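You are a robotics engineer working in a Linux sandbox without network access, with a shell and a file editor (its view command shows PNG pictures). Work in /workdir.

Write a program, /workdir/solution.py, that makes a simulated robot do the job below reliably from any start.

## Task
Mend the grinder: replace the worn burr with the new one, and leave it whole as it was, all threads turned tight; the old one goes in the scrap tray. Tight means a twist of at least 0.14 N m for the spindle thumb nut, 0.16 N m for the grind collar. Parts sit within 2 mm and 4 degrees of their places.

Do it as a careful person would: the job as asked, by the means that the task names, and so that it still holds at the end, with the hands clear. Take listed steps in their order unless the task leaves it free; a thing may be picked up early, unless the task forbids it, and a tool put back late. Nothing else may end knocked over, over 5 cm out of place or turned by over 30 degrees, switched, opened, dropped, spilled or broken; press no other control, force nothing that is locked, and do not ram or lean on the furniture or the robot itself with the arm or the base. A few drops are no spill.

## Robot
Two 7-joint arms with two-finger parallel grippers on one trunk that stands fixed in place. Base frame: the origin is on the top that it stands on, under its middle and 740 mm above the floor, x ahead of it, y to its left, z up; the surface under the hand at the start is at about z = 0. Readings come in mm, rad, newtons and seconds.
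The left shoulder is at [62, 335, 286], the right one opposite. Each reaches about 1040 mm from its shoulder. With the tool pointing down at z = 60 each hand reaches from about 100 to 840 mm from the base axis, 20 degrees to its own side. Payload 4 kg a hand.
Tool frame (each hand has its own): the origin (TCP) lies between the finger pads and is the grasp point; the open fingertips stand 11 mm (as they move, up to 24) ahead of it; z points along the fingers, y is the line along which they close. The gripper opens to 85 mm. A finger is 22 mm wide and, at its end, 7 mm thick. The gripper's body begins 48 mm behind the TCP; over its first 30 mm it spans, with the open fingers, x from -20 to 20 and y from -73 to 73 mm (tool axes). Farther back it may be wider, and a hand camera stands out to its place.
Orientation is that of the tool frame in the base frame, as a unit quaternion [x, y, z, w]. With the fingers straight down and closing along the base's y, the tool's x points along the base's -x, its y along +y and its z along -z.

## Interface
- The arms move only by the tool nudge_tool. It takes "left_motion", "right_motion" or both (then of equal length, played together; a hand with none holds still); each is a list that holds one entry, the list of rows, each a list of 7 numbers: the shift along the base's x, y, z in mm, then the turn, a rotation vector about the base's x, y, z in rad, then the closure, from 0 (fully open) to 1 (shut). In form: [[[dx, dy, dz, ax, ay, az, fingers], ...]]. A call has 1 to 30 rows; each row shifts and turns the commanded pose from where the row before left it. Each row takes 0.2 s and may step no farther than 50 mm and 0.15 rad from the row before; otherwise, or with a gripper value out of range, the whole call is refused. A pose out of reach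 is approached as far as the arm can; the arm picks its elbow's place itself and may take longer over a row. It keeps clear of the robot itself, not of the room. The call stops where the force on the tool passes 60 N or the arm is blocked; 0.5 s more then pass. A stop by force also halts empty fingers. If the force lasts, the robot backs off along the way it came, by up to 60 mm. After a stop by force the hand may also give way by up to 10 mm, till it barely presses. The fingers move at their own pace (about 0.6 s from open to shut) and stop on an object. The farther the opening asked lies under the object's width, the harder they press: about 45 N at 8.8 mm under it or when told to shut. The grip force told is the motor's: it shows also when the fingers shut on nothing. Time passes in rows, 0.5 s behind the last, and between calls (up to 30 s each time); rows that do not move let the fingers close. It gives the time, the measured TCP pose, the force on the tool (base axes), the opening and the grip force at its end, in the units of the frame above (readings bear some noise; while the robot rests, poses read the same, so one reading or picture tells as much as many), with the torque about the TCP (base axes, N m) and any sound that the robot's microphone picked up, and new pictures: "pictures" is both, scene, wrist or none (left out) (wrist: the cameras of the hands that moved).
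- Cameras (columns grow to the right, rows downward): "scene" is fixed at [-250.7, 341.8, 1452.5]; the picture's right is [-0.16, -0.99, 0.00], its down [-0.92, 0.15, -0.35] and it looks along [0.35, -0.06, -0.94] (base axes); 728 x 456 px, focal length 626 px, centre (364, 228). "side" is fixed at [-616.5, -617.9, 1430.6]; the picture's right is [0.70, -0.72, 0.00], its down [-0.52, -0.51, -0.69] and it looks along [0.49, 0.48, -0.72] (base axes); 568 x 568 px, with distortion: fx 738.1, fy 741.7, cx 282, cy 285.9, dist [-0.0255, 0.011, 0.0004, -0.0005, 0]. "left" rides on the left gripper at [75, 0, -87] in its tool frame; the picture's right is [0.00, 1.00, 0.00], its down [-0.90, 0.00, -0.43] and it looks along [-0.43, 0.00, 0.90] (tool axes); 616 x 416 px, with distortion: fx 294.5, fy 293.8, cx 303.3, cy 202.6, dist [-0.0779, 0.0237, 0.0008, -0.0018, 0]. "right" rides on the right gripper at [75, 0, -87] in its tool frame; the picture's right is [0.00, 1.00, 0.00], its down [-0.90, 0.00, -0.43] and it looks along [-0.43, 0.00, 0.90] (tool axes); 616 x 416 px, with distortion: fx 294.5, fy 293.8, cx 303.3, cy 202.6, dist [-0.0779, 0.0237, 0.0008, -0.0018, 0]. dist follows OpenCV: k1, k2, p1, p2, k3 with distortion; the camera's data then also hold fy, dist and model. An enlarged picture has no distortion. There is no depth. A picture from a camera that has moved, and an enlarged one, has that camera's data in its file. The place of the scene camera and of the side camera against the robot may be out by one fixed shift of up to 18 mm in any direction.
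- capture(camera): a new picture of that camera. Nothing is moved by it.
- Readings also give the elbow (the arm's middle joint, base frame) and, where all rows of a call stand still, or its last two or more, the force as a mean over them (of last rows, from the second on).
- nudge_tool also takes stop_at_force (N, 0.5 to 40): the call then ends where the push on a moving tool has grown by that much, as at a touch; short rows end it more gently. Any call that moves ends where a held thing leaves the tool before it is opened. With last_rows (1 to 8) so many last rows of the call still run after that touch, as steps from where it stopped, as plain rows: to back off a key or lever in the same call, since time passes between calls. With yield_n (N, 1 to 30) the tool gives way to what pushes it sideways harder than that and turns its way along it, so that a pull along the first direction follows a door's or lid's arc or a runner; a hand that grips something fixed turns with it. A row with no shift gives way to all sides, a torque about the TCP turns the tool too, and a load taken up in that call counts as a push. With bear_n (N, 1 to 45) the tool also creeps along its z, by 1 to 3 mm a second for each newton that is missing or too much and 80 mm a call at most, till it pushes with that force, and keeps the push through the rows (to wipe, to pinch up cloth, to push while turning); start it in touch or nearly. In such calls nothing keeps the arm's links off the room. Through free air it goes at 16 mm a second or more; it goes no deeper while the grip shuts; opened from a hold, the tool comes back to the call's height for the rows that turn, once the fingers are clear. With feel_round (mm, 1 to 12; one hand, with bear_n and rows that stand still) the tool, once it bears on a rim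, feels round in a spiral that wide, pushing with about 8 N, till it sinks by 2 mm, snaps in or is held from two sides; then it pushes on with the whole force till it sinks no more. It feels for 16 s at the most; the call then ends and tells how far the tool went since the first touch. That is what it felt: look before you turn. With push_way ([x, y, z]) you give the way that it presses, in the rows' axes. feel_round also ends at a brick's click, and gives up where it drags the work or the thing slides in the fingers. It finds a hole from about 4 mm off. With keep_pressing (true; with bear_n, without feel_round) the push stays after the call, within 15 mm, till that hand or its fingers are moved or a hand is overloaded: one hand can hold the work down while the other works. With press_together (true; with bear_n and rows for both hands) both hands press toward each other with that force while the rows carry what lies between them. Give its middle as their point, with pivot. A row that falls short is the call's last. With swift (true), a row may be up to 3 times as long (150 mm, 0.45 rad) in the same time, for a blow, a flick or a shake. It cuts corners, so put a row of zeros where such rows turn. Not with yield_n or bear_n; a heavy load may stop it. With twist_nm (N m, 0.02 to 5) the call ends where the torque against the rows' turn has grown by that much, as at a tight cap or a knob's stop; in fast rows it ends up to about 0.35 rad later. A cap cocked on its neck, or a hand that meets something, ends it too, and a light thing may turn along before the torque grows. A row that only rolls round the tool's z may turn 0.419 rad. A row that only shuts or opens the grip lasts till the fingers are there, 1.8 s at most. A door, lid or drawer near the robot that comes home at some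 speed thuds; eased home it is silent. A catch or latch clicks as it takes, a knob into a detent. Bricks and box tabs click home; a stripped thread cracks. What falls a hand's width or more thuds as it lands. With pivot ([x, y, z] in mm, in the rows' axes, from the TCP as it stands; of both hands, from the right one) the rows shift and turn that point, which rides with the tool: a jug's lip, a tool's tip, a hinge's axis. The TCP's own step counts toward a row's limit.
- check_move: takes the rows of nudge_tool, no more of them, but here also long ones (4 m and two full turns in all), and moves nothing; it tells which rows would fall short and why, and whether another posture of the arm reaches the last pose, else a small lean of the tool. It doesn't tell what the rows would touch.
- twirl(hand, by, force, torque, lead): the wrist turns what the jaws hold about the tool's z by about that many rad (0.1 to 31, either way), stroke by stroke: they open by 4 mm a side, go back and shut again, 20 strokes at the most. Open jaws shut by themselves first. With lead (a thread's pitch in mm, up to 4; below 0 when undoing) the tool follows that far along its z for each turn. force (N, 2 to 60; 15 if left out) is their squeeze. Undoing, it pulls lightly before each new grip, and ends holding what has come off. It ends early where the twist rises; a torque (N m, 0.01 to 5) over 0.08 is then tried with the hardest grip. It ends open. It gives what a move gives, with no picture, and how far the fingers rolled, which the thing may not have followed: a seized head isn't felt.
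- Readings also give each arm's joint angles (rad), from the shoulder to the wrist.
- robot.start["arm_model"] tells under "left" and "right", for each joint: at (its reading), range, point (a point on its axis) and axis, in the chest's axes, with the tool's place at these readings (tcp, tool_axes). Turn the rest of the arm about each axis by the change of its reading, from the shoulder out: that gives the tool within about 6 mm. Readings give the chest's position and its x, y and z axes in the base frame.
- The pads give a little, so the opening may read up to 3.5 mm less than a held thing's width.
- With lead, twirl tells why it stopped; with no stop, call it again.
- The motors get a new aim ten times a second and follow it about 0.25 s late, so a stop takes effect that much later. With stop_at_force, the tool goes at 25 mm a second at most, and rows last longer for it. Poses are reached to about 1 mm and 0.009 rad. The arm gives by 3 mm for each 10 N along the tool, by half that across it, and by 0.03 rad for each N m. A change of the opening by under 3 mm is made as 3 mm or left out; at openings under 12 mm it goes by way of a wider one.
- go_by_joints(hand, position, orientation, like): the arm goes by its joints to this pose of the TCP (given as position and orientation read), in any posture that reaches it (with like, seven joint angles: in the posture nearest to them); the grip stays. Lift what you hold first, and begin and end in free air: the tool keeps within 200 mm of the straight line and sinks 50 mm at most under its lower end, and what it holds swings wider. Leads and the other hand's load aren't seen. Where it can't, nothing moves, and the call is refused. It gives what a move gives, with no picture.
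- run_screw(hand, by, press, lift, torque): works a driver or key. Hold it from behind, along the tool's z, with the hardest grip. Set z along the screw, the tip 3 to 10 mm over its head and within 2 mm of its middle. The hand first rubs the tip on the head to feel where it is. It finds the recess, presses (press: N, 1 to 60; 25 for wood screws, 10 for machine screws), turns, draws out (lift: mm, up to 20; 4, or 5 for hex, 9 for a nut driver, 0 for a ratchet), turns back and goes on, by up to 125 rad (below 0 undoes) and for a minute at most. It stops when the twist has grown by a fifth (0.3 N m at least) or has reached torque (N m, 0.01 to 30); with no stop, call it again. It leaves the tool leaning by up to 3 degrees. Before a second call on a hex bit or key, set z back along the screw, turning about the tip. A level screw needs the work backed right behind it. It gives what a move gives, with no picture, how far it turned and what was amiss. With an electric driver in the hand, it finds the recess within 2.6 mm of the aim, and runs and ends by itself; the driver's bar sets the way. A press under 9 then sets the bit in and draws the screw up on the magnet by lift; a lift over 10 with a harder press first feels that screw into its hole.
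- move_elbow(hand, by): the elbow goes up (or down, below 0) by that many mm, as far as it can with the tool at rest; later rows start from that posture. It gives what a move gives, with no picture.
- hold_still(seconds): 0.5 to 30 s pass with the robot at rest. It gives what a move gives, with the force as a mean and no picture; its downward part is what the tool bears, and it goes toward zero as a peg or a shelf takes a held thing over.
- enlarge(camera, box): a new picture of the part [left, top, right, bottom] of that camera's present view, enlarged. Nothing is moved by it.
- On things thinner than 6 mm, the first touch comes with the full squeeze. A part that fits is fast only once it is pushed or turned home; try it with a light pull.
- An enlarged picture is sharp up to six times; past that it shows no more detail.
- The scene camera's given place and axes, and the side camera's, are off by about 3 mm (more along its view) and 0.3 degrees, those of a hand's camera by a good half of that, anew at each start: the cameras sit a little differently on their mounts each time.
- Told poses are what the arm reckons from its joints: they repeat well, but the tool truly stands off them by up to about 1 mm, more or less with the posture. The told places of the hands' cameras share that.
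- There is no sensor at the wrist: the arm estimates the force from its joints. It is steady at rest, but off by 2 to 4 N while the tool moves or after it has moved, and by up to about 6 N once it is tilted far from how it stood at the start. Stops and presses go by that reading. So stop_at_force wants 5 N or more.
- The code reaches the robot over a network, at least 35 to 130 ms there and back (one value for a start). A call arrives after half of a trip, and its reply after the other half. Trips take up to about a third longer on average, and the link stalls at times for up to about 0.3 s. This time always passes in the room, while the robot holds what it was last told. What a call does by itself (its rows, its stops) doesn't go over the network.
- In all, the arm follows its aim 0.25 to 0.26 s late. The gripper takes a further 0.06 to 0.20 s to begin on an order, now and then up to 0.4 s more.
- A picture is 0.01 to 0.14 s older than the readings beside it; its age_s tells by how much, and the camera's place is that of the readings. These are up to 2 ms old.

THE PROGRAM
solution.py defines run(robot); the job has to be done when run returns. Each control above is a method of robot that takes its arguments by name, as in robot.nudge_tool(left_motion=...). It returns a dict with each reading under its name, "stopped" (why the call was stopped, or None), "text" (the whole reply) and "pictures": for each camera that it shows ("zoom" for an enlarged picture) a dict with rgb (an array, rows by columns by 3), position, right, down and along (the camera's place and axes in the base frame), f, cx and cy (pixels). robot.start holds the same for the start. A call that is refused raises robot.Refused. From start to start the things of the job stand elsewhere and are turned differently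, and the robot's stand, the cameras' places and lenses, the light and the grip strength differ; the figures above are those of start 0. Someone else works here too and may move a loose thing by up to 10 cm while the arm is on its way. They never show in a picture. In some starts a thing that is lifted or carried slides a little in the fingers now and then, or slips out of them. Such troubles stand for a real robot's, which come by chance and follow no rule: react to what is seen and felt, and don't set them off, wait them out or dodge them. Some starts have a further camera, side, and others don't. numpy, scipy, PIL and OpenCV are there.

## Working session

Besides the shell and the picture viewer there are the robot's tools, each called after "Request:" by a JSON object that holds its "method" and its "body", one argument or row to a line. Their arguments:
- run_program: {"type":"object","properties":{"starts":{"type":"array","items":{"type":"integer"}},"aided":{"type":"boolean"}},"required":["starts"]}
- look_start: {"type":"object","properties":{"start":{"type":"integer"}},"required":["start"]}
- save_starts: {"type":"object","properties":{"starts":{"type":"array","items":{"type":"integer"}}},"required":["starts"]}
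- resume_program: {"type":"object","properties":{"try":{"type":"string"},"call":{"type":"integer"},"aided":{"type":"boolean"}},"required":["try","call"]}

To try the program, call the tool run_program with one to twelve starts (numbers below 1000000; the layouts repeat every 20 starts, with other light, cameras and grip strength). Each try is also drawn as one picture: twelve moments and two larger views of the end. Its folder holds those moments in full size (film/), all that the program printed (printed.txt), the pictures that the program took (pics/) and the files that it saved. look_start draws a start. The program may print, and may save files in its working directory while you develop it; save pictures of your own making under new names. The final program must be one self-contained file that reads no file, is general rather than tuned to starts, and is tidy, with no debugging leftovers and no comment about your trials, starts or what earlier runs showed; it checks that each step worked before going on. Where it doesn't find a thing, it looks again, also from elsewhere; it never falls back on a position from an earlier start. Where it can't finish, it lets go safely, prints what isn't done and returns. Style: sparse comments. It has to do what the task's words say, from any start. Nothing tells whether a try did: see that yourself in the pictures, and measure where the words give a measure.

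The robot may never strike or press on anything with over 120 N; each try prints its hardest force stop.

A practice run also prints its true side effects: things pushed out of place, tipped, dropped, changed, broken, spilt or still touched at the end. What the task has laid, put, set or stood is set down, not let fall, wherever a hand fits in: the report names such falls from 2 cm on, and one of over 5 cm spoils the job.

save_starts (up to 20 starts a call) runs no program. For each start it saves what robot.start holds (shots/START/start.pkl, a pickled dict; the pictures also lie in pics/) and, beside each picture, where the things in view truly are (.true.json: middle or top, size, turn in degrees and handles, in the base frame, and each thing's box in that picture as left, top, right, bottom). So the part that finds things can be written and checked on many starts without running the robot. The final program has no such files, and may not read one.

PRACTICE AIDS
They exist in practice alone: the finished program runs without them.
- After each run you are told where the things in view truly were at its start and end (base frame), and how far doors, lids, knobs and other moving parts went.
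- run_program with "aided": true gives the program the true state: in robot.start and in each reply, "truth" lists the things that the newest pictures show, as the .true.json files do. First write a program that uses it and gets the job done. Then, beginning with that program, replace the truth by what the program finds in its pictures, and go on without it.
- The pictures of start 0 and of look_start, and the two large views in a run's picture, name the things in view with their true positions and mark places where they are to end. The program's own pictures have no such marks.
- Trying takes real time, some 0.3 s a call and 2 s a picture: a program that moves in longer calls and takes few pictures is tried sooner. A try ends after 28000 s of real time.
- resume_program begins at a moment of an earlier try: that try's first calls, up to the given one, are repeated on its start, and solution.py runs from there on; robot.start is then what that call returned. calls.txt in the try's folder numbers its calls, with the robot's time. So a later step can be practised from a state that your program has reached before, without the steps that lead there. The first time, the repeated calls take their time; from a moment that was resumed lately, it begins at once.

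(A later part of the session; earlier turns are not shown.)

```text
truly, at the start (base frame, mm): new burr middle [6.0, 111.0, 11.0], turned 68.0 degrees; amber bean hopper middle [267.0, 247.0, 179.0], turned -88.0 degrees; timber hopper lid middle [267.0, 247.0, 215.0], turned -88.0 degrees; grind collar middle [267.0, 247.0, 139.0], turned -88.0 degrees; decaf scrap top [286.0, -43.0, 4.0], turned -88.0 degrees; grinder leaflet middle [408.0, 607.0, 133.0], turned -88.0 degrees; decaf grinder body middle [244.0, 246.0, 79.0], turned -88.0 degrees; scrap tray middle [286.0, -43.0, 13.0], turned -88.0 degrees
truly, at the end (base frame, mm): new burr middle [6.0, 111.0, 11.0], turned 68.0 degrees; outer burr ring middle [432.0, -57.0, 14.0], turned -122.0 degrees; amber bean hopper middle [308.0, 108.0, 28.0], turned -98.0 degrees; timber hopper lid middle [196.0, 96.0, 14.0], turned -105.0 degrees; spindle thumb nut middle [74.0, 209.0, 8.0], turned 4.0 degrees; grind collar middle [420.0, 64.0, 18.0], turned -123.0 degrees; worn burr middle [267.0, 247.0, 137.0], turned -88.0 degrees; decaf scrap top [286.0, -43.0, 4.0], turned -88.0 degrees; decaf grinder body middle [244.0, 246.0, 79.0], turned -88.0 degrees; scrap tray middle [286.0, -43.0, 13.0], turned -88.0 degrees
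8.1] a0.00 o6 {'stop_at_force': 6} -> [73.4, 208.8, 26.8] w 19.6 g 46.7 F [0.6, 1.6, -0.1] Mz 0.1 q7 0.581 ["stopped in row 8 (right hand): the force on the tool changed by as much as was asked; the commanded pose now lies on the row's line, as far along as t"]
        TRUTH nut [74.0, 209.0, 8.0] 0 4.0
    #205 t317.3 r n1 d[0. 0. 0.] a0.00 o34  -> [72.0, 207.8, 25.4] w 34.3 g 0.0 F [-0.1, 2.6, -1.7] Mz 0.08 q7 0.576 
    #206 t318.3 r n2 d[-0.   0.  28.2] a-0.00 o34  -> [71.9, 208.3, 54.2] w 34.3 g 0.0 F [0.4, 1.4, -1.2] Mz -0.13 q7 0.6 
STEP 6 take off the worn burr call 206 t 318.3 cpu 7.1
    #207 t319.3 r n1 d[0. 0. 0.] a0.00 o46  -> [71.8, 208.4, 54.2] w 46.5 g 0.0 F [-0.1, 2.0, 0.3] Mz -0.09 q7 0.592 
    #208 t320.8 r n5 d[ -0.    0.  167.1] a-0.00 o46  -> [71.9, 208.4, 144.5] w 46.5 g 0.1 F [0.5, 2.9, -1.6] Mz -0.04 q7 0.663 
Setback: the right arm falls short
    #209 t322.2 r n1 d[0. 0. 0.] a0.00 o60  -> [71.9, 208.3, 144.1] w 60.5 g 0.0 F [-0.3, 2.5, -1.5] Mz -0.01 q7 0.663 
    #210 t323.3 r n1 d[0. 0. 0.] a0.00 o46  -> [71.9, 208.3, 144.1] w 46.5 g 0.1 F [-0.3, 2.5, -1.5] Mz -0.01 q7 0.663 
    #211 t324.4 r n13 d[180.1  -3.8   0. ] a-1.60 o46  -> [80.5, 209.5, 143.8] w 46.5 g 0.0 F [0.9, 2.8, -2.6] Mz -0.02 q7 0.616 
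Setback: the right arm falls short
    #212 t325.6 r n1 d[0. 0. 0.] a0.00 o60  -> [80.4, 209.4, 143.7] w 60.5 g 0.0 F [0.9, 2.8, -2.6] Mz -0.02 q7 0.616 
    #213 t326.8 r n1 d[0. 0. 0.] a0.00 o46  -> [80.4, 209.5, 143.6] w 46.5 g 0.0 F [1.0, 2.7, -2.6] Mz -0.02 q7 0.616 
    #214 t326.8 enlarge {'camera': 'right', 'box': [415, 346, 517, 416]}
  < find_face (worn burr [267.05 246.77 148.  ] 12) = ([267.05 246.77 148.  ] [0. 0. 1.] 0.00)
  < measure (worn burr [267.05 246.77 126.  ] 0) = None
Setback: the worn burr is not to be seen on the grinder
    #215 t328.1 r n1 d[0. 0. 0.] a0.00 o60  -> [80.4, 209.5, 143.6] w 60.5 g 0.0 F [0.9, 2.7, -2.6] Mz -0.01 q7 0.616 
    #216 t329.1 r n4 d[  0.   0. 128.] a0.00 o60  -> [80.4, 209.6, 180.3] w 60.5 g 0.1 F [0.5, 0.7, -0.6] Mz -0.07 q7 0.651 
Traceback (most recent call last):
  File "solution.py", line 919, in run
    job.mend(first)
    ~~~~~~~~^^^^^^^
  File "solution.py", line 821, in mend
    self.hand.rise(350)
    ~~~~~~~~~~~~~~^^^^^
  File "solution.py", line 350, in rise
    self.go(stance)
    ~~~~~~~^^^^^^^^
  File "solution.py", line 341, in go
    raise Setback(f"the {self.name} arm falls short")
<run_path>.Setback: the right arm falls short

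END call 216 t 329.1 cpu 7.5

start 44: the program ran to its end; ended at 749 s after 551 calls; force stops 0; side effects: none; picture: runs/018_start44/film.png
truly, at the start (base frame, mm): new burr middle [96.0, -75.0, 11.0], turned 89.0 degrees; amber bean hopper middle [343.0, 28.0, 179.0], turned -99.0 degrees; timber hopper lid middle [343.0, 28.0, 215.0], turned -99.0 degrees; grind collar middle [343.0, 28.0, 139.0], turned -99.0 degrees; decaf scrap top [313.0, -157.0, 4.0], turned -30.0 degrees; decaf grinder body middle [321.0, 31.0, 79.0], turned -99.0 degrees
truly, at the end (base frame, mm): new burr middle [343.0, 28.0, 137.0], turned 58.0 degrees; amber bean hopper middle [343.0, 28.0, 179.0], turned -94.0 degrees; timber hopper lid middle [343.0, 28.0, 215.0], turned -98.0 degrees; grind collar middle [343.0, 28.0, 139.0], turned -119.0 degrees; worn burr middle [314.0, -155.0, 15.0], turned -115.0 degrees; decaf scrap top [313.0, -157.0, 4.0], turned -30.0 degrees; decaf grinder body middle [321.0, 31.0, 79.0], turned -99.0 degrees; scrap tray middle [313.0, -157.0, 13.0], turned -30.0 degrees
03 -42.13  12.27] [0. 0. 1.] 0.76)
  < in_hand (lid) = [ 1.09  0.25 25.5 ]
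    #539 t736.0 r n10 d[  0.  -0. 240.] a-0.00 o8  -> [560.9, -41.3, 279.5] w 21.6 g 38.2 F [-1.6, -2.4, -2.7] Mz -0.04 q7 -0.513 
        TRUTH lid [561.0, -41.0, 255.0] 0 -120.0
    #540 t738.8 r n11 d[-245.1   33.9   -0.1] a0.38 o8  -> [315.9, -7.7, 279.8] w 21.6 g 37.7 F [-0.3, 0.2, -1.9] Mz -0.06 q7 -0.799 
        TRUTH lid [316.0, -8.0, 255.0] 0 -99.0
    #541 t738.8 enlarge {'camera': 'right', 'box': [186, 48, 416, 203]}
  < find_face (hopper [343.01  28.09 207.  ] 12) = ([342.88  27.69 205.27] [0. 0. 1.] 1.00)
  < measure (hopper [343.01  28.09 151.  ] 0) = ([343.08  27.93 151.  ] 149.27)
    #542 t738.8 enlarge {'camera': 'right', 'box': [181, 164, 423, 327]}
  < find_face (lid [315.9  -7.7 254.3] 8) = ([315.69  -8.02 252.55] [0. 0. 1.] 0.72)
  < in_hand (lid) = [ 0.66 -0.01 25.5 ]
    #543 t740.3 r n3 d[27.4 35.3  0. ] a-0.00 o8  -> [343.0, 28.1, 278.8] w 21.6 g 38.0 F [-1.9, -0.7, -0.7] Mz -0.01 q7 -0.747 
        TRUTH lid [343.0, 28.0, 254.0] 0 -99.0
    #544 t741.2 r n2 d[ -0.   -0.  -23.1] a-0.00 o8  -> [343.7, 27.9, 256.3] w 21.6 g 38.2 F [-1.5, -1.0, -0.4] Mz 0.07 q7 -0.766 
        TRUTH lid [344.0, 28.0, 231.0] 0 -99.0
    #545 t743.5 r n7 d[  0.   0. -19.] a0.00 o8 {'stop_at_force': 6} -> [343.0, 28.0, 240.0] w 21.6 g 38.7 F [-0.3, 0.2, 0.3] Mz -0.04 q7 -0.787 ["stopped in row 7 (right hand): the force on the tool changed by as much as was asked; the commanded pose now lies on the row's line, as far along as t"]
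        TRUTH lid [343.0, 28.0, 215.0] 0 -99.0
    #546 t744.7 r n1 d[0. 0. 0.] a0.00 o44  -> [343.0, 28.0, 240.0] w 44.4 g 0.0 F [-0.4, 0.5, -0.3] Mz -0.05 q7 -0.787 
    #547 t745.6 r n2 d[ 0.  0. 29.] a-0.00 o44  -> [343.2, 27.5, 269.5] w 44.4 g 0.1 F [-1.3, 0.0, -0.7] Mz -0.18 q7 -0.752 
    #548 t746.4 r n1 d[ 0.   0.  17.4] a0.00 o44  -> [342.8, 27.8, 286.6] w 44.4 g 0.1 F [-0.6, -0.1, -2.1] Mz 0.0 q7 -0.744 
    #549 t747.4 r n2 d[-27.5 -35.4  -0. ] a0.00 o44  -> [315.1, -7.8, 286.5] w 44.4 g 0.0 F [-0.9, 0.9, -0.7] Mz -0.02 q7 -0.794 
    #550 t747.4 enlarge {'camera': 'right', 'box': [185, 46, 419, 204]}
  < find_face (lid [343.08  27.93 214.5 ] 12) = ([342.83  27.81 212.9 ] [0. 0. 1.] 1.00)
  < measure (lid [343.08  27.93 201.  ] 0) = ([343.    28.03 201.  ] 199.40)
    #551 t748.7 r n3 d[ 0.   0.  63.5] a-0.00 o44  -> [315.4, -8.0, 350.6] w 44.4 g 0.0 F [-1.7, 0.1, -1.4] Mz -0.07 q7 -0.723 
The grinder is mended.
END call 551 t 748.7 cpu 20.2

start 45: the program ran to its end; ended at 12 s after 4 calls; force stops 0; side effects: none; picture: runs/018_start45/film.png
truly, at the start (base frame, mm): new burr middle [233.0, -6.0, 11.0], turned 176.0 degrees; amber bean hopper middle [341.0, 191.0, 179.0], turned -79.0 degrees; timber hopper lid middle [341.0, 191.0, 215.0], turned -79.0 degrees; grind collar middle [341.0, 191.0, 139.0], turned -79.0 degrees; decaf scrap top [407.0, -92.0, 4.0], turned -79.0 degrees; decaf grinder body middle [319.0, 187.0, 79.0], turned -79.0 degrees
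truly, at the end (base frame, mm): new burr middle [233.0, -6.0, 11.0], turned 176.0 degrees; amber bean hopper middle [341.0, 191.0, 179.0], turned -79.0 degrees; timber hopper lid middle [341.0, 191.0, 215.0], turned -79.0 degrees; grind collar middle [341.0, 191.0, 139.0], turned -79.0 degrees; decaf scrap top [407.0, -92.0, 4.0], turned -79.0 degrees; decaf grinder body middle [319.0, 187.0, 79.0], turned -79.0 degrees
        TRUTH new burr [233.0, -6.0, 11.0] 0 176.0
        TRUTH hopper [341.0, 191.0, 179.0] 0 -79.0
        TRUTH lid [341.0, 191.0, 215.0] 0 -79.0
        TRUTH collar [341.0, 191.0, 139.0] 0 -79.0
        TRUTH body [319.0, 187.0, 79.0] 0 -79.0
STEP 0 find the grinder call 0 t 0 cpu 0.4
  < tray () = ([402.33 -93.75] [-0.19  0.98])
    #1 t2.0 l n3 d[ 0.   0.  46.7] a0.00 o85  -> [271.2, 261.4, 500.1] w 85.2 g 0.2 F [-0.7, 0.5, -0.2] Mz -0.01 q7 2.621 
    #2 t7.2 l n23 d[-121.2  380.1   -0. ] a2.94 o85  -> [149.8, 641.1, 499.8] w 85.2 g 0.1 F [0.2, -0.8, -1.1] Mz 0.08 q7 1.731 
    #3 t11.2 r n16 d[-55.5 208.1   0. ] a-2.05 o85  -> [322.1, 135.1, 457.4] w 85.2 g 0.0 F [0.0, -0.5, -0.4] Mz -0.16 q7 0.168 
Setback: the right arm falls short
    #4 t12.0 r n3 d[ 0.   0.  48.4] a-0.00 o85  -> [322.0, 135.3, 460.4] w 85.2 g 0.0 F [1.2, -0.4, 0.9] Mz -0.17 q7 0.168 
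Traceback (most recent call last):
  File "solution.py", line 808, in attempt
    step(*arguments)
    ~~~~^^^^^^^^^^^^
  File "solution.py", line 564, in get_ready
    found = self.measure(lid, at_height(place, lid.seat), 0, reach=25)
  File "solution.py", line 879, in g
    r = f(self, *a, **k)
  File "solution.py", line 520, in measure
    self.travel(self.hand.over(face, roll, LOOK))
    ~~~~~~~~~~~^^^^^^^^^^^^^^^^^^^^^^^^^^^^^^^^^^
  File "solution.py", line 491, in travel
    hand.go(stance)
    ~~~~~~~^^^^^^^^
  File "solution.py", line 341, in go
    raise Setback(f"the {self.name} arm falls short")
<run_path>.Setback: the right arm falls short

During handling of the above exception, another exception occurred:

Traceback (most recent call last):
  File "solution.py", line 919, in run
    job.mend(first)
    ~~~~~~~~^^^^^^^
  File "solution.py", line 819, in mend
    while steps and self.attempt(*steps[0][1:]):
                    ~~~~~~~~~~~~^^^^^^^^^^^^^^^
  File "solution.py", line 914, in wrapped
    r = attempt(*a)
  File "solution.py", line 814, in attempt
    self.hand.rise(self.hand.at[2] + 50)
    ~~~~~~~~~~~~~~^^^^^^^^^^^^^^^^^^^^^^
  File "solution.py", line 350, in rise
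    self.go(stance)
    ~~~~~~~^^^^^^^^
  File "solution.py", line 341, in go
    raise Setback(f"the {self.name} arm falls short")
<run_path>.Setback: the right arm falls short

END call 4 t 12.0 cpu 1.3

start 46: the program ran to its end; ended at 353 s after 238 calls; force stops 0; side effects: decaf burr worn is still touched; picture: runs/018_start46/film.png
truly, at the start (base frame, mm): new burr middle [163.0, 18.0, 11.0], turned 31.0 degrees; amber bean hopper middle [372.0, 185.0, 179.0], turned -90.0 degrees; timber hopper lid middle [372.0, 185.0, 215.0], turned -90.0 degrees; grind collar middle [372.0, 185.0, 139.0], turned -90.0 degrees; decaf scrap top [393.0, 30.0, 4.0], turned -31.0 degrees; scrap tray middle [393.0, 30.0, 13.0], turned -31.0 degrees
truly, at the end (base frame, mm): new burr middle [163.0, 18.0, 11.0], turned 31.0 degrees; outer burr ring middle [176.0, 255.0, 14.0], turned -70.0 degrees; amber bean hopper middle [244.0, 64.0, 28.0], turned -65.0 degrees; timber hopper lid middle [173.0, 136.0, 14.0], turned -72.0 degrees; spindle thumb nut middle [248.0, -56.0, 8.0], turned -102.0 degrees; grind collar middle [453.0, -128.0, 18.0], turned -133.0 degrees; worn burr middle [370.0, 181.0, 334.0], turned -89.0 degrees; decaf scrap top [393.0, 30.0, 4.0], turned -31.0 degrees; decaf grinder body middle [349.0, 185.0, 79.0], turned -90.0 degrees; scrap tray middle [393.0, 30.0, 13.0], turned -31.0 degrees
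4 149.   -0.1] a0.20 o18  -> [369.0, 182.1, 318.5] w 31.9 g 36.6 F [-0.7, 1.9, -2.5] Mz -0.06 q7 -0.236 
        TRUTH worn burr [369.0, 182.0, 302.0] 0 -89.0
    #227 t340.5 r n4 d[  0.1  -0.1 -78.5] a0.00 o18  -> [369.8, 182.3, 239.9] w 31.9 g 37.2 F [-0.5, 0.8, -0.5] Mz 0.19 q7 -0.304 
        TRUTH worn burr [370.0, 182.0, 224.0] 0 -89.0
    #228 t340.5 capture {'camera': 'right'}
  < hover ([371.76 184.96]) = view
  < tray () = ([394.24  33.06] [-0.86  0.51])
Setback: the scrap tray is not to be seen
    #229 t341.9 r n3 d[ 0.  -0.  49.9] a-0.00 o18  -> [369.3, 182.4, 290.7] w 31.9 g 36.8 F [0.4, 0.8, -1.2] Mz -0.11 q7 -0.262 
        TRUTH worn burr [370.0, 182.0, 275.0] 0 -89.0
  > scrap (worn burr)
  > hover ([394.24  33.06])
    #230 t344.1 r n7 d[  24.5 -148.8    0. ] a-0.20 o18  -> [393.5, 32.3, 290.5] w 31.9 g 36.9 F [-1.0, 2.0, -1.0] Mz 0.06 q7 -0.325 
        TRUTH worn burr [394.0, 33.0, 275.0] 0 -101.0
    #231 t345.2 r n3 d[  0.1   0.1 -50.1] a-0.00 o18  -> [394.2, 33.1, 240.2] w 31.9 g 36.8 F [-0.1, -0.8, -0.4] Mz -0.05 q7 -0.365 
        TRUTH worn burr [395.0, 33.0, 224.0] 0 -100.0
    #232 t345.2 capture {'camera': 'right'}
  < hover ([394.24  33.06]) = view
  < tray () = ([ 494. -538.] [0. 1.])
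  > hover ([371.76 184.96])
    #233 t346.9 r n4 d[-0.   0.  78.5] a0.00 o18  -> [394.3, 33.2, 319.2] w 31.9 g 36.9 F [-0.7, 0.4, -2.2] Mz -0.01 q7 -0.311 
        TRUTH worn burr [395.0, 33.0, 303.0] 0 -101.0
    #234 t348.8 r n7 d[-24.4 148.6  -0.1] a0.20 o18  -> [369.3, 182.2, 318.8] w 31.9 g 36.4 F [0.3, -0.1, -2.6] Mz -0.03 q7 -0.234 
        TRUTH worn burr [370.0, 182.0, 303.0] 0 -89.0
    #235 t350.2 r n4 d[  0.1  -0.1 -78.6] a-0.00 o18  -> [370.1, 181.6, 240.7] w 31.9 g 36.9 F [-0.9, 0.9, -2.0] Mz 0.01 q7 -0.305 
        TRUTH worn burr [370.0, 182.0, 224.0] 0 -89.0
    #236 t350.2 capture {'camera': 'right'}
  < hover ([371.76 184.96]) = view
  < tray () = ([394.76  31.94] [-0.86  0.51])
Setback: the scrap tray is not to be seen
    #237 t352.2 r n3 d[-0.  -0.  50.6] a0.00 o18  -> [370.0, 181.4, 290.2] w 31.9 g 36.6 F [0.3, 1.9, -1.2] Mz 0.12 q7 -0.264 
        TRUTH worn burr [370.0, 182.0, 274.0] 0 -89.0
    #238 t353.3 r n3 d[ 0.   0.  59.4] a-0.00 o18  -> [370.1, 181.0, 349.9] w 31.9 g 36.3 F [0.4, 1.6, -0.3] Mz -0.1 q7 -0.194 
        TRUTH worn burr [370.0, 181.0, 334.0] 0 -89.0
Not done: take off the worn burr, fit the new burr, fit the nut, fit the ring, fit the collar, fit the hopper, fit the lid
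END call 238 t 353.3 cpu 9.7

start 47: the program ran to its end; ended at 372 s after 247 calls; force stops 0; side effects: none; picture: runs/018_start47/film.png
truly, at the start (base frame, mm): new burr middle [120.0, -21.0, 11.0], turned 128.0 degrees; amber bean hopper middle [275.0, 60.0, 179.0], turned -91.0 degrees; timber hopper lid middle [275.0, 60.0, 215.0], turned -91.0 degrees; grind collar middle [275.0, 60.0, 139.0], turned -91.0 degrees; decaf scrap top [281.0, -230.0, 4.0], turned -91.0 degrees; decaf grinder body middle [253.0, 61.0, 79.0], turned -91.0 degrees; grinder leaflet middle [442.0, 448.0, 133.0], turned -79.0 degrees; scrap tray middle [281.0, -230.0, 13.0], turned -91.0 degrees
truly, at the end (base frame, mm): new burr middle [120.0, -21.0, 11.0], turned 128.0 degrees; outer burr ring middle [229.0, 207.0, 14.0], turned -80.0 degrees; amber bean hopper middle [433.0, 60.0, 28.0], turned -106.0 degrees; timber hopper lid middle [404.0, -56.0, 14.0], turned -114.0 degrees; spindle thumb nut middle [117.0, 185.0, 8.0], turned -75.0 degrees; grind collar middle [294.0, -79.0, 18.0], turned -120.0 degrees; worn burr middle [283.0, -230.0, 15.0], turned -128.0 degrees; decaf scrap top [281.0, -230.0, 4.0], turned -91.0 degrees; decaf grinder body middle [253.0, 61.0, 79.0], turned -91.0 degrees; grinder leaflet middle [442.0, 448.0, 133.0], turned -79.0 degrees; scrap tray middle [281.0, -230.0, 13.0], turned -91.0 degrees
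 -0.96  0.96 -1.28  1.28 -1.6   1.6   = None
  > hover ([274.83  60.53])
    #235 t355.6 r n6 d[164.1  84.6   0. ] a-0.34 o46  -> [275.3, 60.9, 239.9] w 45.9 g 0.0 F [-1.5, 1.0, -1.1] Mz 0.03 q7 -0.424 
    #236 t355.6 capture {'camera': 'right'}
  < hover ([274.83  60.53]) = view
  < choose_roll (new burr [124.  -8.   0.] [ 0.    0.   -0.32  0.32 -0.64  0.64 -0.96  0.96 -1.28  1.28 -1.6   1.6   = None
  < choose_roll (new burr [396. -44.   0.] [ 0.    0.   -0.32  0.32 -0.64  0.64 -0.96  0.96 -1.28  1.28 -1.6   1.6   = None
Setback: the new burr is not to be found
    #237 t357.2 r n1 d[0. 0. 0.] a0.00 o60  -> [275.0, 60.5, 239.9] w 59.9 g 0.0 F [-1.6, 1.2, -1.0] Mz 0.12 q7 -0.426 
    #238 t358.5 r n3 d[ 0.   0.  49.9] a0.00 o60  -> [274.7, 60.5, 290.4] w 59.9 g 0.0 F [-1.5, 1.5, -1.9] Mz 0.02 q7 -0.391 
  > pick_up (new burr)
    #239 t359.5 r n1 d[0. 0. 0.] a0.00 o46  -> [274.7, 60.5, 290.3] w 45.9 g 0.1 F [-1.6, 1.4, -1.9] Mz 0.02 q7 -0.391 
  > hover ([110.71 -24.07   0.  ])
    #240 t362.2 r n6 d[-164.2  -84.6    0. ] a0.34 o46  -> [111.7, -23.3, 290.6] w 45.9 g 0.0 F [-0.6, 0.8, -1.9] Mz -0.02 q7 -0.218 
    #241 t363.4 r n3 d[ -0.1  -0.1 -50.1] a-0.00 o46  -> [110.6, -24.0, 239.8] w 45.9 g 0.0 F [-1.4, 1.5, -1.7] Mz 0.02 q7 -0.316 
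    #242 t363.4 capture {'camera': 'right'}
  < hover ([110.71 -24.07   0.  ]) = view
  < choose_roll (new burr [120. -20.   0.] [ 0.    0.   -0.32  0.32 -0.64  0.64 -0.96  0.96 -1.28  1.28 -1.6   1.6   = None
  < choose_roll (new burr [404. -56.   0.] [ 0.    0.   -0.32  0.32 -0.64  0.64 -0.96  0.96 -1.28  1.28 -1.6   1.6   = None
  > hover ([274.83  60.53])
    #243 t366.8 r n6 d[164.1  84.6   0. ] a-0.34 o46  -> [274.6, 60.6, 240.5] w 45.9 g 0.1 F [-1.2, 0.5, -1.2] Mz -0.02 q7 -0.408 
    #244 t366.8 capture {'camera': 'right'}
  < hover ([274.83  60.53]) = view
  < choose_roll (new burr [124.  -8.   0.] [ 0.    0.   -0.32  0.32 -0.64  0.64 -0.96  0.96 -1.28  1.28 -1.6   1.6   = None
Setback: the new burr is not to be found
    #245 t368.4 r n1 d[0. 0. 0.] a0.00 o60  -> [274.7, 60.6, 240.7] w 59.9 g 0.0 F [-1.2, 0.8, -1.2] Mz 0.04 q7 -0.415 
    #246 t370.3 r n3 d[ 0.   0.  50.6] a-0.00 o60  -> [274.5, 60.7, 290.5] w 59.9 g 0.0 F [-1.4, 1.1, -1.3] Mz 0.03 q7 -0.368 
    #247 t371.5 r n3 d[ 0.   0.  59.3] a-0.00 o60  -> [275.0, 60.6, 349.4] w 59.9 g 0.0 F [0.9, 1.1, -1.7] Mz -0.01 q7 -0.339 
Not done: fit the new burr, fit the nut, fit the ring, fit the collar, fit the hopper, fit the lid
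END call 247 t 371.5 cpu 12.9

start 48: the program ran to its end; ended at 344 s after 222 calls; force stops 0; side effects: decaf burr worn is still touched; picture: runs/018_start48/film.png
truly, at the start (base frame, mm): new burr middle [126.0, -1.0, 11.0], turned -83.0 degrees; amber bean hopper middle [282.0, 66.0, 179.0], turned -103.0 degrees; timber hopper lid middle [282.0, 66.0, 215.0], turned -103.0 degrees; grind collar middle [282.0, 66.0, 139.0], turned -103.0 degrees; decaf scrap top [109.0, -130.0, 4.0], turned 128.0 degrees; decaf grinder body middle [260.0, 71.0, 79.0], turned -103.0 degrees; grinder leaflet middle [505.0, 332.0, 133.0], turned -97.0 degrees
truly, at the end (base frame, mm): new burr middle [126.0, -1.0, 11.0], turned -83.0 degrees; outer burr ring middle [463.0, -160.0, 14.0], turned -140.0 degrees; amber bean hopper middle [285.0, -84.0, 28.0], turned -115.0 degrees; timber hopper lid middle [404.0, -55.0, 14.0], turned -125.0 degrees; spindle thumb nut middle [428.0, 48.0, 8.0], turned -149.0 degrees; grind collar middle [115.0, 187.0, 18.0], turned -91.0 degrees; worn burr middle [119.0, -122.0, 115.0], turned -90.0 degrees; decaf scrap top [109.0, -130.0, 4.0], turned 128.0 degrees; scrap tray middle [109.0, -130.0, 13.0], turned 128.0 degrees; decaf grinder body middle [260.0, 71.0, 79.0], turned -103.0 degrees
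  < hover ([ 118.73 -123.41]) = view
  < tray () = None
    #218 t336.3 capture {'camera': 'scene'}
    #219 t336.3 capture {'camera': 'side'}
  < tray () = ([ 118.73 -123.41] [-0.62  0.78])
  > set_down (worn burr [ 118.73 -123.41    4.  ] 0)
    #220 t338.3 r n4 d[-18.5 -67.9   0. ] a0.00 o18  -> [118.0, -123.2, 240.6] w 30.8 g 45.1 F [-2.5, -2.0, -2.3] Mz -0.13 q7 0.386 
        TRUTH worn burr [118.0, -124.0, 225.0] 0 -90.0
    #221 t342.1 r n8 d[   0.1   -0.  -193.6] a0.00 o18  -> [119.2, -121.4, 63.3] w 30.8 g 44.6 F [-2.8, -0.4, -2.0] Mz -0.09 q7 -1.543 
        TRUTH worn burr [119.0, -122.0, 48.0] 0 -90.0
Setback: the right arm falls short
    #222 t343.5 r n4 d[ 0.   0.  66.8] a-0.00 o18  -> [119.3, -121.8, 130.9] w 30.8 g 43.8 F [-0.9, -1.2, -2.7] Mz 0.0 q7 -1.321 
        TRUTH worn burr [119.0, -123.0, 115.0] 0 -90.0
Traceback (most recent call last):
  File "solution.py", line 808, in attempt
    step(*arguments)
    ~~~~^^^^^^^^^^^^
  File "solution.py", line 792, in remove
    (self.scrap if part is self.worn else self.park)(part)
    ~~~~~~~~~~~~~~~~~~~~~~~~~~~~~~~~~~~~~~~~~~~~~~~~^^^^^^
  File "solution.py", line 879, in g
    r = f(self, *a, **k)
  File "solution.py", line 681, in scrap
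    self.set_down(part, spot, 0)
    ~~~~~~~~~~~~~^^^^^^^^^^^^^^^
  File "solution.py", line 879, in g
    r = f(self, *a, **k)
  File "solution.py", line 640, in set_down
    self.travel(hand.over(foot + (part.grip + 16) * UP, roll))
    ~~~~~~~~~~~^^^^^^^^^^^^^^^^^^^^^^^^^^^^^^^^^^^^^^^^^^^^^^^
  File "solution.py", line 491, in travel
    hand.go(stance)
    ~~~~~~~^^^^^^^^
  File "solution.py", line 341, in go
    raise Setback(f"the {self.name} arm falls short")
<run_path>.Setback: the right arm falls short

During handling of the above exception, another exception occurred:

Traceback (most recent call last):
  File "solution.py", line 919, in run
    job.mend(first)
    ~~~~~~~~^^^^^^^
  File "solution.py", line 819, in mend
    while steps and self.attempt(*steps[0][1:]):
                    ~~~~~~~~~~~~^^^^^^^^^^^^^^^
  File "solution.py", line 914, in wrapped
    r = attempt(*a)
  File "solution.py", line 814, in attempt
    self.hand.rise(self.hand.at[2] + 50)
    ~~~~~~~~~~~~~~^^^^^^^^^^^^^^^^^^^^^^
  File "solution.py", line 350, in rise
    self.go(stance)
    ~~~~~~~^^^^^^^^
  File "solution.py", line 341, in go
    raise Setback(f"the {self.name} arm falls short")
<run_path>.Setback: the right arm falls short

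END call 222 t 343.5 cpu 8.0

start 49: the program ran to its end; ended at 361 s after 228 calls; force stops 0; side effects: none; picture: runs/018_start49/film.png
truly, at the start (base frame, mm): new burr middle [433.0, 79.0, 11.0], turned -116.0 degrees; amber bean hopper middle [347.0, 181.0, 179.0], turned -84.0 degrees; timber hopper lid middle [347.0, 181.0, 215.0], turned -84.0 degrees; grind collar middle [347.0, 181.0, 139.0], turned -84.0 degrees; decaf scrap top [298.0, -85.0, 4.0], turned -129.0 degrees; scrap tray middle [298.0, -85.0, 13.0], turned -129.0 degrees; decaf grinder body middle [325.0, 179.0, 79.0], turned -84.0 degrees
truly, at the end (base frame, mm): new burr middle [433.0, 79.0, 11.0], turned -116.0 degrees; outer burr ring middle [454.0, -143.0, 14.0], turned -120.0 degrees; amber bean hopper middle [143.0, 164.0, 28.0], turned -65.0 degrees; timber hopper lid middle [219.0, 32.0, 14.0], turned -79.0 degrees; spindle thumb nut middle [352.0, 57.0, 8.0], turned -120.0 degrees; grind collar middle [465.0, -23.0, 18.0], turned -121.0 degrees; worn burr middle [347.0, 181.0, 137.0], turned -76.0 degrees; decaf scrap top [298.0, -85.0, 4.0], turned -129.0 degrees; decaf grinder body middle [325.0, 179.0, 79.0], turned -84.0 degrees; grinder leaflet middle [580.0, 414.0, 133.0], turned -76.0 degrees; scrap tray middle [298.0, -85.0, 13.0], turned -129.0 degrees
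-1.28  1.28 -1.6  = None
  < choose_roll (worn burr [318.82 129.59   0.  ] [ 0.    0.   -0.32  0.32 -0.64  0.64 -0.96  0.96 -1.28  1.28 -1.6  = None
  < choose_roll (worn burr [352.58  61.42   0.  ] [ 0.    0.   -0.32  0.32 -0.64  0.64 -0.96  0.96 -1.28  1.28 -1.6  = None
Setback: the worn burr is not to be found
    #220 t352.0 r n1 d[0. 0. 0.] a0.00 o60  -> [348.9, 180.6, 239.7] w 60.5 g 0.2 F [-1.2, -0.1, 0.3] Mz -0.14 q7 -0.342 
    #221 t353.2 r n3 d[ 0.   0.  49.7] a-0.00 o60  -> [348.4, 180.6, 289.4] w 60.5 g 0.1 F [-0.2, 0.5, -0.7] Mz -0.22 q7 -0.307 
  > pick_up (worn burr)
    #222 t354.3 r n1 d[0. 0. 0.] a0.00 o46  -> [348.3, 180.3, 289.6] w 46.4 g 0.1 F [-1.6, 0.1, -0.4] Mz -0.19 q7 -0.316 
  < choose_roll (worn burr [348.8 180.6   0. ] [ 0.    0.   -0.32  0.32 -0.64  0.64 -0.96  0.96 -1.28  1.28 -1.6   1 = None
  > hover ([348.8 180.6   0. ])
    #223 t355.8 r n3 d[  0.4   0.  -49.7] a-0.00 o46  -> [349.2, 180.6, 239.5] w 46.4 g 0.0 F [-0.6, 1.1, -1.0] Mz 0.04 q7 -0.351 
    #224 t355.8 capture {'camera': 'right'}
  < hover ([348.8 180.6   0. ]) = view
  < choose_roll (worn burr [433.55  78.65   0.  ] [ 0.    0.   -0.32  0.32 -0.64  0.64 -0.96  0.96 -1.28  1.28 -1.6  = None
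  < choose_roll (worn burr [353.26  61.45   0.  ] [ 0.    0.   -0.32  0.32 -0.64  0.64 -0.96  0.96 -1.28  1.28 -1.6  = None
  < choose_roll (worn burr [316.94 129.62   0.  ] [ 0.    0.   -0.32  0.32 -0.64  0.64 -0.96  0.96 -1.28  1.28 -1.6  = None
  > hover ([347.49 180.55])
    #225 t355.8 capture {'camera': 'right'}
  < hover ([347.49 180.55]) = view
  < choose_roll (worn burr [432.97  78.48   0.  ] [ 0.    0.   -0.32  0.32 -0.64  0.64 -0.96  0.96 -1.28  1.28 -1.6  = None
  < choose_roll (worn burr [353.23  61.26   0.  ] [ 0.    0.   -0.32  0.32 -0.64  0.64 -0.96  0.96 -1.28  1.28 -1.6  = None
  < choose_roll (worn burr [318.14 130.16   0.  ] [ 0.    0.   -0.32  0.32 -0.64  0.64 -0.96  0.96 -1.28  1.28 -1.6  = None
Setback: the worn burr is not to be found
    #226 t358.4 r n1 d[0. 0. 0.] a0.00 o60  -> [348.9, 180.7, 239.9] w 60.5 g 0.0 F [0.2, 1.4, -0.7] Mz -0.03 q7 -0.354 
    #227 t359.8 r n3 d[ 0.  0. 50.] a-0.00 o60  -> [348.4, 180.5, 289.7] w 60.5 g 0.0 F [0.3, 2.1, -0.2] Mz -0.16 q7 -0.311 
    #228 t361.1 r n3 d[-0.   0.  60.1] a0.00 o60  -> [348.5, 180.4, 350.5] w 60.5 g 0.0 F [0.7, 1.2, 0.6] Mz -0.18 q7 -0.253 
Not done: take off the worn burr, fit the new burr, fit the nut, fit the ring, fit the collar, fit the hopper, fit the lid
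END call 228 t 361.1 cpu 10.6

start 51: the program ran to its end; ended at 732 s after 525 calls; force stops 0; side effects: none; picture: runs/018_start51/film.png
truly, at the start (base frame, mm): new burr middle [509.0, 121.0, 11.0], turned -140.0 degrees; amber bean hopper middle [550.0, -103.0, 179.0], turned 175.0 degrees; timber hopper lid middle [550.0, -103.0, 215.0], turned 175.0 degrees; grind collar middle [550.0, -103.0, 139.0], turned 175.0 degrees; decaf scrap top [260.0, -86.0, 4.0], turned 175.0 degrees; decaf grinder body middle [552.0, -81.0, 79.0], turned 175.0 degrees; scrap tray middle [260.0, -86.0, 13.0], turned 175.0 degrees
truly, at the end (base frame, mm): new burr middle [550.0, -103.0, 137.0], turned -160.0 degrees; outer burr ring middle [550.0, -103.0, 137.0], turned -177.0 degrees; amber bean hopper middle [550.0, -103.0, 179.0], turned 173.0 degrees; timber hopper lid middle [496.0, -252.0, 14.0], turned 160.0 degrees; spindle thumb nut middle [550.0, -103.0, 156.0], turned 164.0 degrees; grind collar middle [550.0, -103.0, 139.0], turned 166.0 degrees; worn burr middle [261.0, -86.0, 15.0], turned -159.0 degrees; decaf scrap top [260.0, -86.0, 4.0], turned 175.0 degrees; decaf grinder body middle [552.0, -81.0, 79.0], turned 175.0 degrees
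] a0.00 o58  -> [492.6, -160.7, 277.4] w 57.9 g 0.0 F [2.2, 0.2, -1.5] Mz 0.05 q7 -0.757 
    #515 t722.8 r n3 d[ 0.  -0.  49.9] a0.00 o58  -> [492.4, -160.4, 327.1] w 57.9 g 0.0 F [-0.5, 1.0, -0.8] Mz -0.12 q7 -0.707 
  > pick_up (lid)
    #516 t724.0 r n1 d[0. 0. 0.] a0.00 o44  -> [492.4, -160.5, 327.1] w 44.0 g 0.1 F [-0.8, 1.2, -0.9] Mz -0.09 q7 -0.705 
    #517 check every row is in reach
  < choose_roll (lid [ 496.3 -252.2    0. ] [ 0.    0.   -0.32  0.32 -0.64  0.64 -0.96  0.96 -1.28  1.28 -1.6   1.6  = 0.00
    #518 t725.4 r n4 d[ -40.5 -100.     0. ] a-0.17 o44  -> [484.4, -184.0, 327.8] w 44.0 g 0.1 F [-1.0, 0.5, -0.4] Mz -0.06 q7 -0.721 ['the right upper arm leant on something, up to 44 N', 'stopped in row 3 (right hand): the arm was blocked (upper arm on something outside); the commanded pose is now the measured one']
Setback: the right arm was stopped: stopped in row 3 (right hand): the arm was blocked (upper arm on something outside); the commanded pose is now the measured one
    #519 t726.3 r n1 d[0. 0. 0.] a0.00 o58  -> [484.2, -183.9, 327.9] w 57.9 g 0.1 F [-0.1, -0.4, 0.0] Mz -0.01 q7 -0.719 ['the right upper arm leant on something, up to 14 N']
    #520 t727.4 r n3 d[ 0.   0.  50.1] a0.00 o58  -> [484.9, -185.1, 377.6] w 57.9 g 0.0 F [0.7, 0.4, -1.1] Mz 0.08 q7 -0.627 ['the right upper arm leant on something, up to 10 N']
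  > pick_up (lid)
    #521 t728.4 r n1 d[0. 0. 0.] a0.00 o44  -> [484.8, -184.9, 377.9] w 44.0 g 0.1 F [1.2, 0.4, -1.0] Mz 0.02 q7 -0.628 
    #522 check every row is in reach
  < choose_roll (lid [ 496.3 -252.2    0. ] [ 0.    0.   -0.32  0.32 -0.64  0.64 -0.96  0.96 -1.28  1.28 -1.6   1.6  = 0.00
    #523 t729.6 r n3 d[-32.4 -76.4   0. ] a-0.14 o44  -> [477.2, -203.3, 376.5] w 44.0 g 0.1 F [-0.9, -0.3, -1.4] Mz -0.11 q7 -0.637 ['the right upper arm leant on something, up to 40 N', 'stopped in row 3 (right hand): the arm was blocked (upper arm on something outside); the commanded pose is now the measured one']
Setback: the right arm was stopped: stopped in row 3 (right hand): the arm was blocked (upper arm on something outside); the commanded pose is now the measured one
    #524 t730.6 r n1 d[0. 0. 0.] a0.00 o58  -> [477.6, -203.3, 377.5] w 57.9 g 0.1 F [-0.7, 0.6, -0.9] Mz -0.17 q7 -0.635 ['the right upper arm leant on something, up to 5 N']
    #525 t731.7 r n3 d[ 0.  0. 51.] a0.00 o58  -> [477.2, -203.1, 428.5] w 57.9 g 0.1 F [-0.8, 0.9, -1.4] Mz 0.03 q7 -0.529 
Not done: fit the lid
END call 525 t 731.7 cpu 21.3

start 52: the program ran to its end; ended at 151 s after 102 calls; force stops 0; side effects: decaf collar is still touched; picture: runs/018_start52/film.png
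truly, at the start (base frame, mm): new burr middle [337.0, -59.0, 11.0], turned 134.0 degrees; amber bean hopper middle [144.0, 83.0, 179.0], turned 15.0 degrees; timber hopper lid middle [144.0, 83.0, 215.0], turned 15.0 degrees; grind collar middle [144.0, 83.0, 139.0], turned 15.0 degrees; decaf scrap top [422.0, 167.0, 4.0], turned 15.0 degrees; decaf grinder body middle [150.0, 62.0, 79.0], turned 15.0 degrees; scrap tray middle [422.0, 167.0, 13.0], turned 15.0 degrees
truly, at the end (base frame, mm): new burr middle [337.0, -59.0, 11.0], turned 134.0 degrees; outer burr ring middle [144.0, 84.0, 137.0], turned 15.0 degrees; amber bean hopper middle [264.0, 163.0, 28.0], turned 4.0 degrees; timber hopper lid middle [300.0, 56.0, 14.0], turned -6.0 degrees; spindle thumb nut middle [144.0, 84.0, 155.0], turned 15.0 degrees; grind collar middle [162.0, 235.0, 242.0], turned 2.0 degrees; worn burr middle [144.0, 84.0, 137.0], turned 15.0 degrees; decaf scrap top [422.0, 167.0, 4.0], turned 15.0 degrees; decaf grinder body middle [150.0, 62.0, 79.0], turned 15.0 degrees; scrap tray middle [422.0, 167.0, 13.0], turned 15.0 degrees; grinder leaflet middle [-199.0, 187.0, 133.0], turned 0.0 degrees
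156.0, 203.7, 160.6] w 58.5 g 36.7 F [-1.5, 1.1, -0.9] Mz 0.13 q7 -0.41 
        TRUTH collar [156.0, 204.0, 153.0] 0 2.0
    #99 t147.2 capture {'camera': 'right'}
  < is_bare ([164. 248.   0.] collar 0.00) = True
  > set_down (collar [164. 248.   0.] 0.00)
    #100 t148.9 r n4 d[ 0.  -0.  88.2] a0.00 o45  -> [155.8, 203.2, 249.4] w 58.5 g 36.4 F [-0.8, 2.0, -3.0] Mz 0.13 q7 -0.34 
        TRUTH collar [156.0, 203.0, 242.0] 0 2.0
    #101 t150.2 r n3 d[ 7.8 44.4  0.1] a-0.00 o45  -> [162.0, 234.8, 248.8] w 58.5 g 37.0 F [-1.9, 0.9, 0.6] Mz 0.11 q7 -0.321 
        TRUTH collar [162.0, 235.0, 241.0] 0 2.0
Setback: the right arm falls short
    #102 t151.0 r n3 d[ 0.   0.  48.8] a0.00 o45  -> [162.3, 234.7, 249.8] w 58.5 g 37.2 F [-1.8, 0.0, 0.3] Mz 0.15 q7 -0.321 
        TRUTH collar [162.0, 235.0, 242.0] 0 2.0
Traceback (most recent call last):
  File "solution.py", line 808, in attempt
    step(*arguments)
    ~~~~^^^^^^^^^^^^
  File "solution.py", line 792, in remove
    (self.scrap if part is self.worn else self.park)(part)
    ~~~~~~~~~~~~~~~~~~~~~~~~~~~~~~~~~~~~~~~~~~~~~~~~^^^^^^
  File "solution.py", line 879, in g
    r = f(self, *a, **k)
  File "solution.py", line 661, in park
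    return self.set_down(part, spot, roll)
           ~~~~~~~~~~~~~^^^^^^^^^^^^^^^^^^
  File "solution.py", line 879, in g
    r = f(self, *a, **k)
  File "solution.py", line 640, in set_down
    self.travel(hand.over(foot + (part.grip + 16) * UP, roll))
    ~~~~~~~~~~~^^^^^^^^^^^^^^^^^^^^^^^^^^^^^^^^^^^^^^^^^^^^^^^
  File "solution.py", line 491, in travel
    hand.go(stance)
    ~~~~~~~^^^^^^^^
  File "solution.py", line 341, in go
    raise Setback(f"the {self.name} arm falls short")
<run_path>.Setback: the right arm falls short

During handling of the above exception, another exception occurred:

Traceback (most recent call last):
  File "solution.py", line 919, in run
    job.mend(first)
    ~~~~~~~~^^^^^^^
  File "solution.py", line 819, in mend
    while steps and self.attempt(*steps[0][1:]):
                    ~~~~~~~~~~~~^^^^^^^^^^^^^^^
  File "solution.py", line 914, in wrapped
    r = attempt(*a)
  File "solution.py", line 814, in attempt
    self.hand.rise(self.hand.at[2] + 50)
    ~~~~~~~~~~~~~~^^^^^^^^^^^^^^^^^^^^^^
  File "solution.py", line 350, in rise
    self.go(stance)
    ~~~~~~~^^^^^^^^
  File "solution.py", line 341, in go
    raise Setback(f"the {self.name} arm falls short")
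<run_path>.Setback: the right arm falls short

END call 102 t 151.0 cpu 4.8
```

```bash
cd /workdir; for s in 40 41 43 45 48 52; do echo == $s; grep -B1 -m1 "falls short" runs/018_start$s/printed.txt | cut -c1-200 | head -1; done; tail -n 4 runs/018_start40/calls.txt | cut -c1-600; ls runs/018_start40; grep -n -B12 -A6 "slipped" runs/018_start49/printed.txt | cut -c1-330; grep -h "check" runs/018_*/printed.txt | grep -v "every row is in reach$" | cut -c1-260 | sort -k3 | uniq -f2 | head -20
```

```text
== 40
    #107 t153.9 r n9 d[198.4 -85.   -0. ] a-1.04 o64  -> [3.5, 215.8, 222.8] w 64.8 g 0.0 F [0.3, 0.5, -1.8] Mz 0.01 q7 0.133 
== 41
    #127 t180.0 r n9 d[195.6 -38.3  -0. ] a-1.02 o34  -> [44.2, 198.7, 235.0] w 34.0 g 0.1 F [-0.1, 1.2, 1.4] Mz -0.03 q7 0.047 
== 43
    #208 t320.8 r n5 d[ -0.    0.  167.1] a-0.00 o46  -> [71.9, 208.4, 144.5] w 46.5 g 0.1 F [0.5, 2.9, -1.6] Mz -0.04 q7 0.663 
== 45
    #3 t11.2 r n16 d[-55.5 208.1   0. ] a-2.05 o85  -> [322.1, 135.1, 457.4] w 85.2 g 0.0 F [0.0, -0.5, -0.4] Mz -0.16 q7 0.168 
== 48
        TRUTH worn burr [119.0, -122.0, 48.0] 0 -90.0
== 52
        TRUTH collar [162.0, 235.0, 241.0] 0 2.0
106 153.1 s nudge_tool
107 153.9 s nudge_tool
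108 154.9 s nudge_tool
109 155.9 s nudge_tool
calls.txt
film
film.png
pics
printed.txt
solution.py
state00.txt
state01.txt
state02.txt
state03.txt
state04.txt
327-    #205 t333.4 r n1 d[0. 0. 0.] a0.00 o46  -> [352.0, 55.7, 54.7] w 45.4 g 0.1 F [0.6, -0.1, 0.2] Mz -0.21 q7 -0.89 
328-    #206 t335.4 r n5 d[  0.   -0.  164.9] a0.00 o46  -> [351.8, 56.0, 220.1] w 45.4 g 0.1 F [1.8, 2.4, 1.0] Mz -0.09 q7 -0.728 
329-    #207 t337.1 r n5 d[-26.2  85.2  -0. ] a0.45 o46  -> [325.7, 141.6, 219.1] w 45.4 g 0.0 F [0.5, 0.6, 1.1] Mz -0.02 q7 -0.429 
330-    #208 t337.1 enlarge {'camera': 'right', 'box': [221, 71, 384, 181]}
331-  < find_face (worn burr [347.49 180.55 148.  ] 12) = ([348.25 180.39 146.89] [0. 0. 1.] 1.00)
332-  < measure (worn burr [347.49 180.55 126.  ] 0) = ([348.35 180.56 126.  ] 124.89)
333-  > grasp (worn burr 0)
334-    #209 t338.7 r n3 d[22.7 39.3  0. ] a-0.00 o46  -> [347.7, 181.2, 219.7] w 45.4 g 0.0 F [-1.3, -0.1, 0.7] Mz -0.11 q7 -0.37 
335-    #210 t339.7 r n2 d[  0.1  -0.1 -41.8] a0.00 o46  -> [348.5, 180.9, 178.6] w 45.4 g 0.0 F [0.0, 1.2, 1.1] Mz -0.06 q7 -0.407 
336-    #211 t341.6 r n6 d[  0.    0.  -25.6] a0.00 o46 {'stop_at_force': 9} -> [348.5, 180.6, 152.3] w 45.4 g 0.0 F [1.7, 2.3, -1.0] Mz 0.19 q7 -0.421 
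337-    #212 t342.8 r n1 d[0. 0. 0.] a0.00 o18  -> [348.6, 180.6, 152.4] w 32.0 g 34.7 F [1.6, 1.9, -0.9] Mz 0.19 q7 -0.421 
338-    #213 t343.8 r n2 d[0.  0.  7.9] a0.00 o18 {'stop_at_force': 40} -> [348.8, 180.6, 163.3] w 25.9 g 25.8 F [-1.3, -0.3, 5.7] Mz -0.27 q7 -0.414 
339:Setback: the worn burr slipped out of the fingers
340-    #214 t345.5 r n1 d[0. 0. 0.] a0.00 o40  -> [348.2, 181.7, 167.1] w 40.3 g 0.1 F [1.3, 1.2, -0.7] Mz 0.01 q7 -0.415 
341-        TRUTH worn burr [347.0, 181.0, 137.0] 0 -76.0
342-    #215 t346.9 r n3 d[-0.   0.  56.7] a-0.00 o40  -> [348.4, 180.4, 216.6] w 40.3 g 0.2 F [-1.2, 0.1, -0.2] Mz -0.22 q7 -0.374 
343-  > pick_up (worn burr)
344-    #216 t348.1 r n1 d[0. 0. 0.] a0.00 o46  -> [348.2, 180.4, 216.5] w 46.4 g 0.0 F [-0.1, -0.5, 0.0] Mz -0.12 q7 -0.361 
345-  < choose_roll (worn burr [348.8 180.6   0. ] [ 0.    0.   -0.32  0.32 -0.64  0.64 -0.96  0.96 -1.28  1.28 -1.6   1 = None
    #115 check right hand would fall short: row 5, 6, 7, 8, 9, 10 (row 5: the arm would meet the other arm; short by 13.0 mm and 0.035 rad; another posture of the arm reaches the last pose)
    #196 check right hand would fall short: row 5, 6, 7, 8, 9, 10 (row 5: the arm would meet the other arm; short by 15.0 mm and 0.157 rad; another posture of the arm reaches the last pose)
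    #195 check right hand would fall short: row 5, 6, 7, 8, 9, 10 (row 5: the arm would meet the other arm; short by 27.0 mm and 0.244 rad; another posture of the arm reaches the last pose)
```

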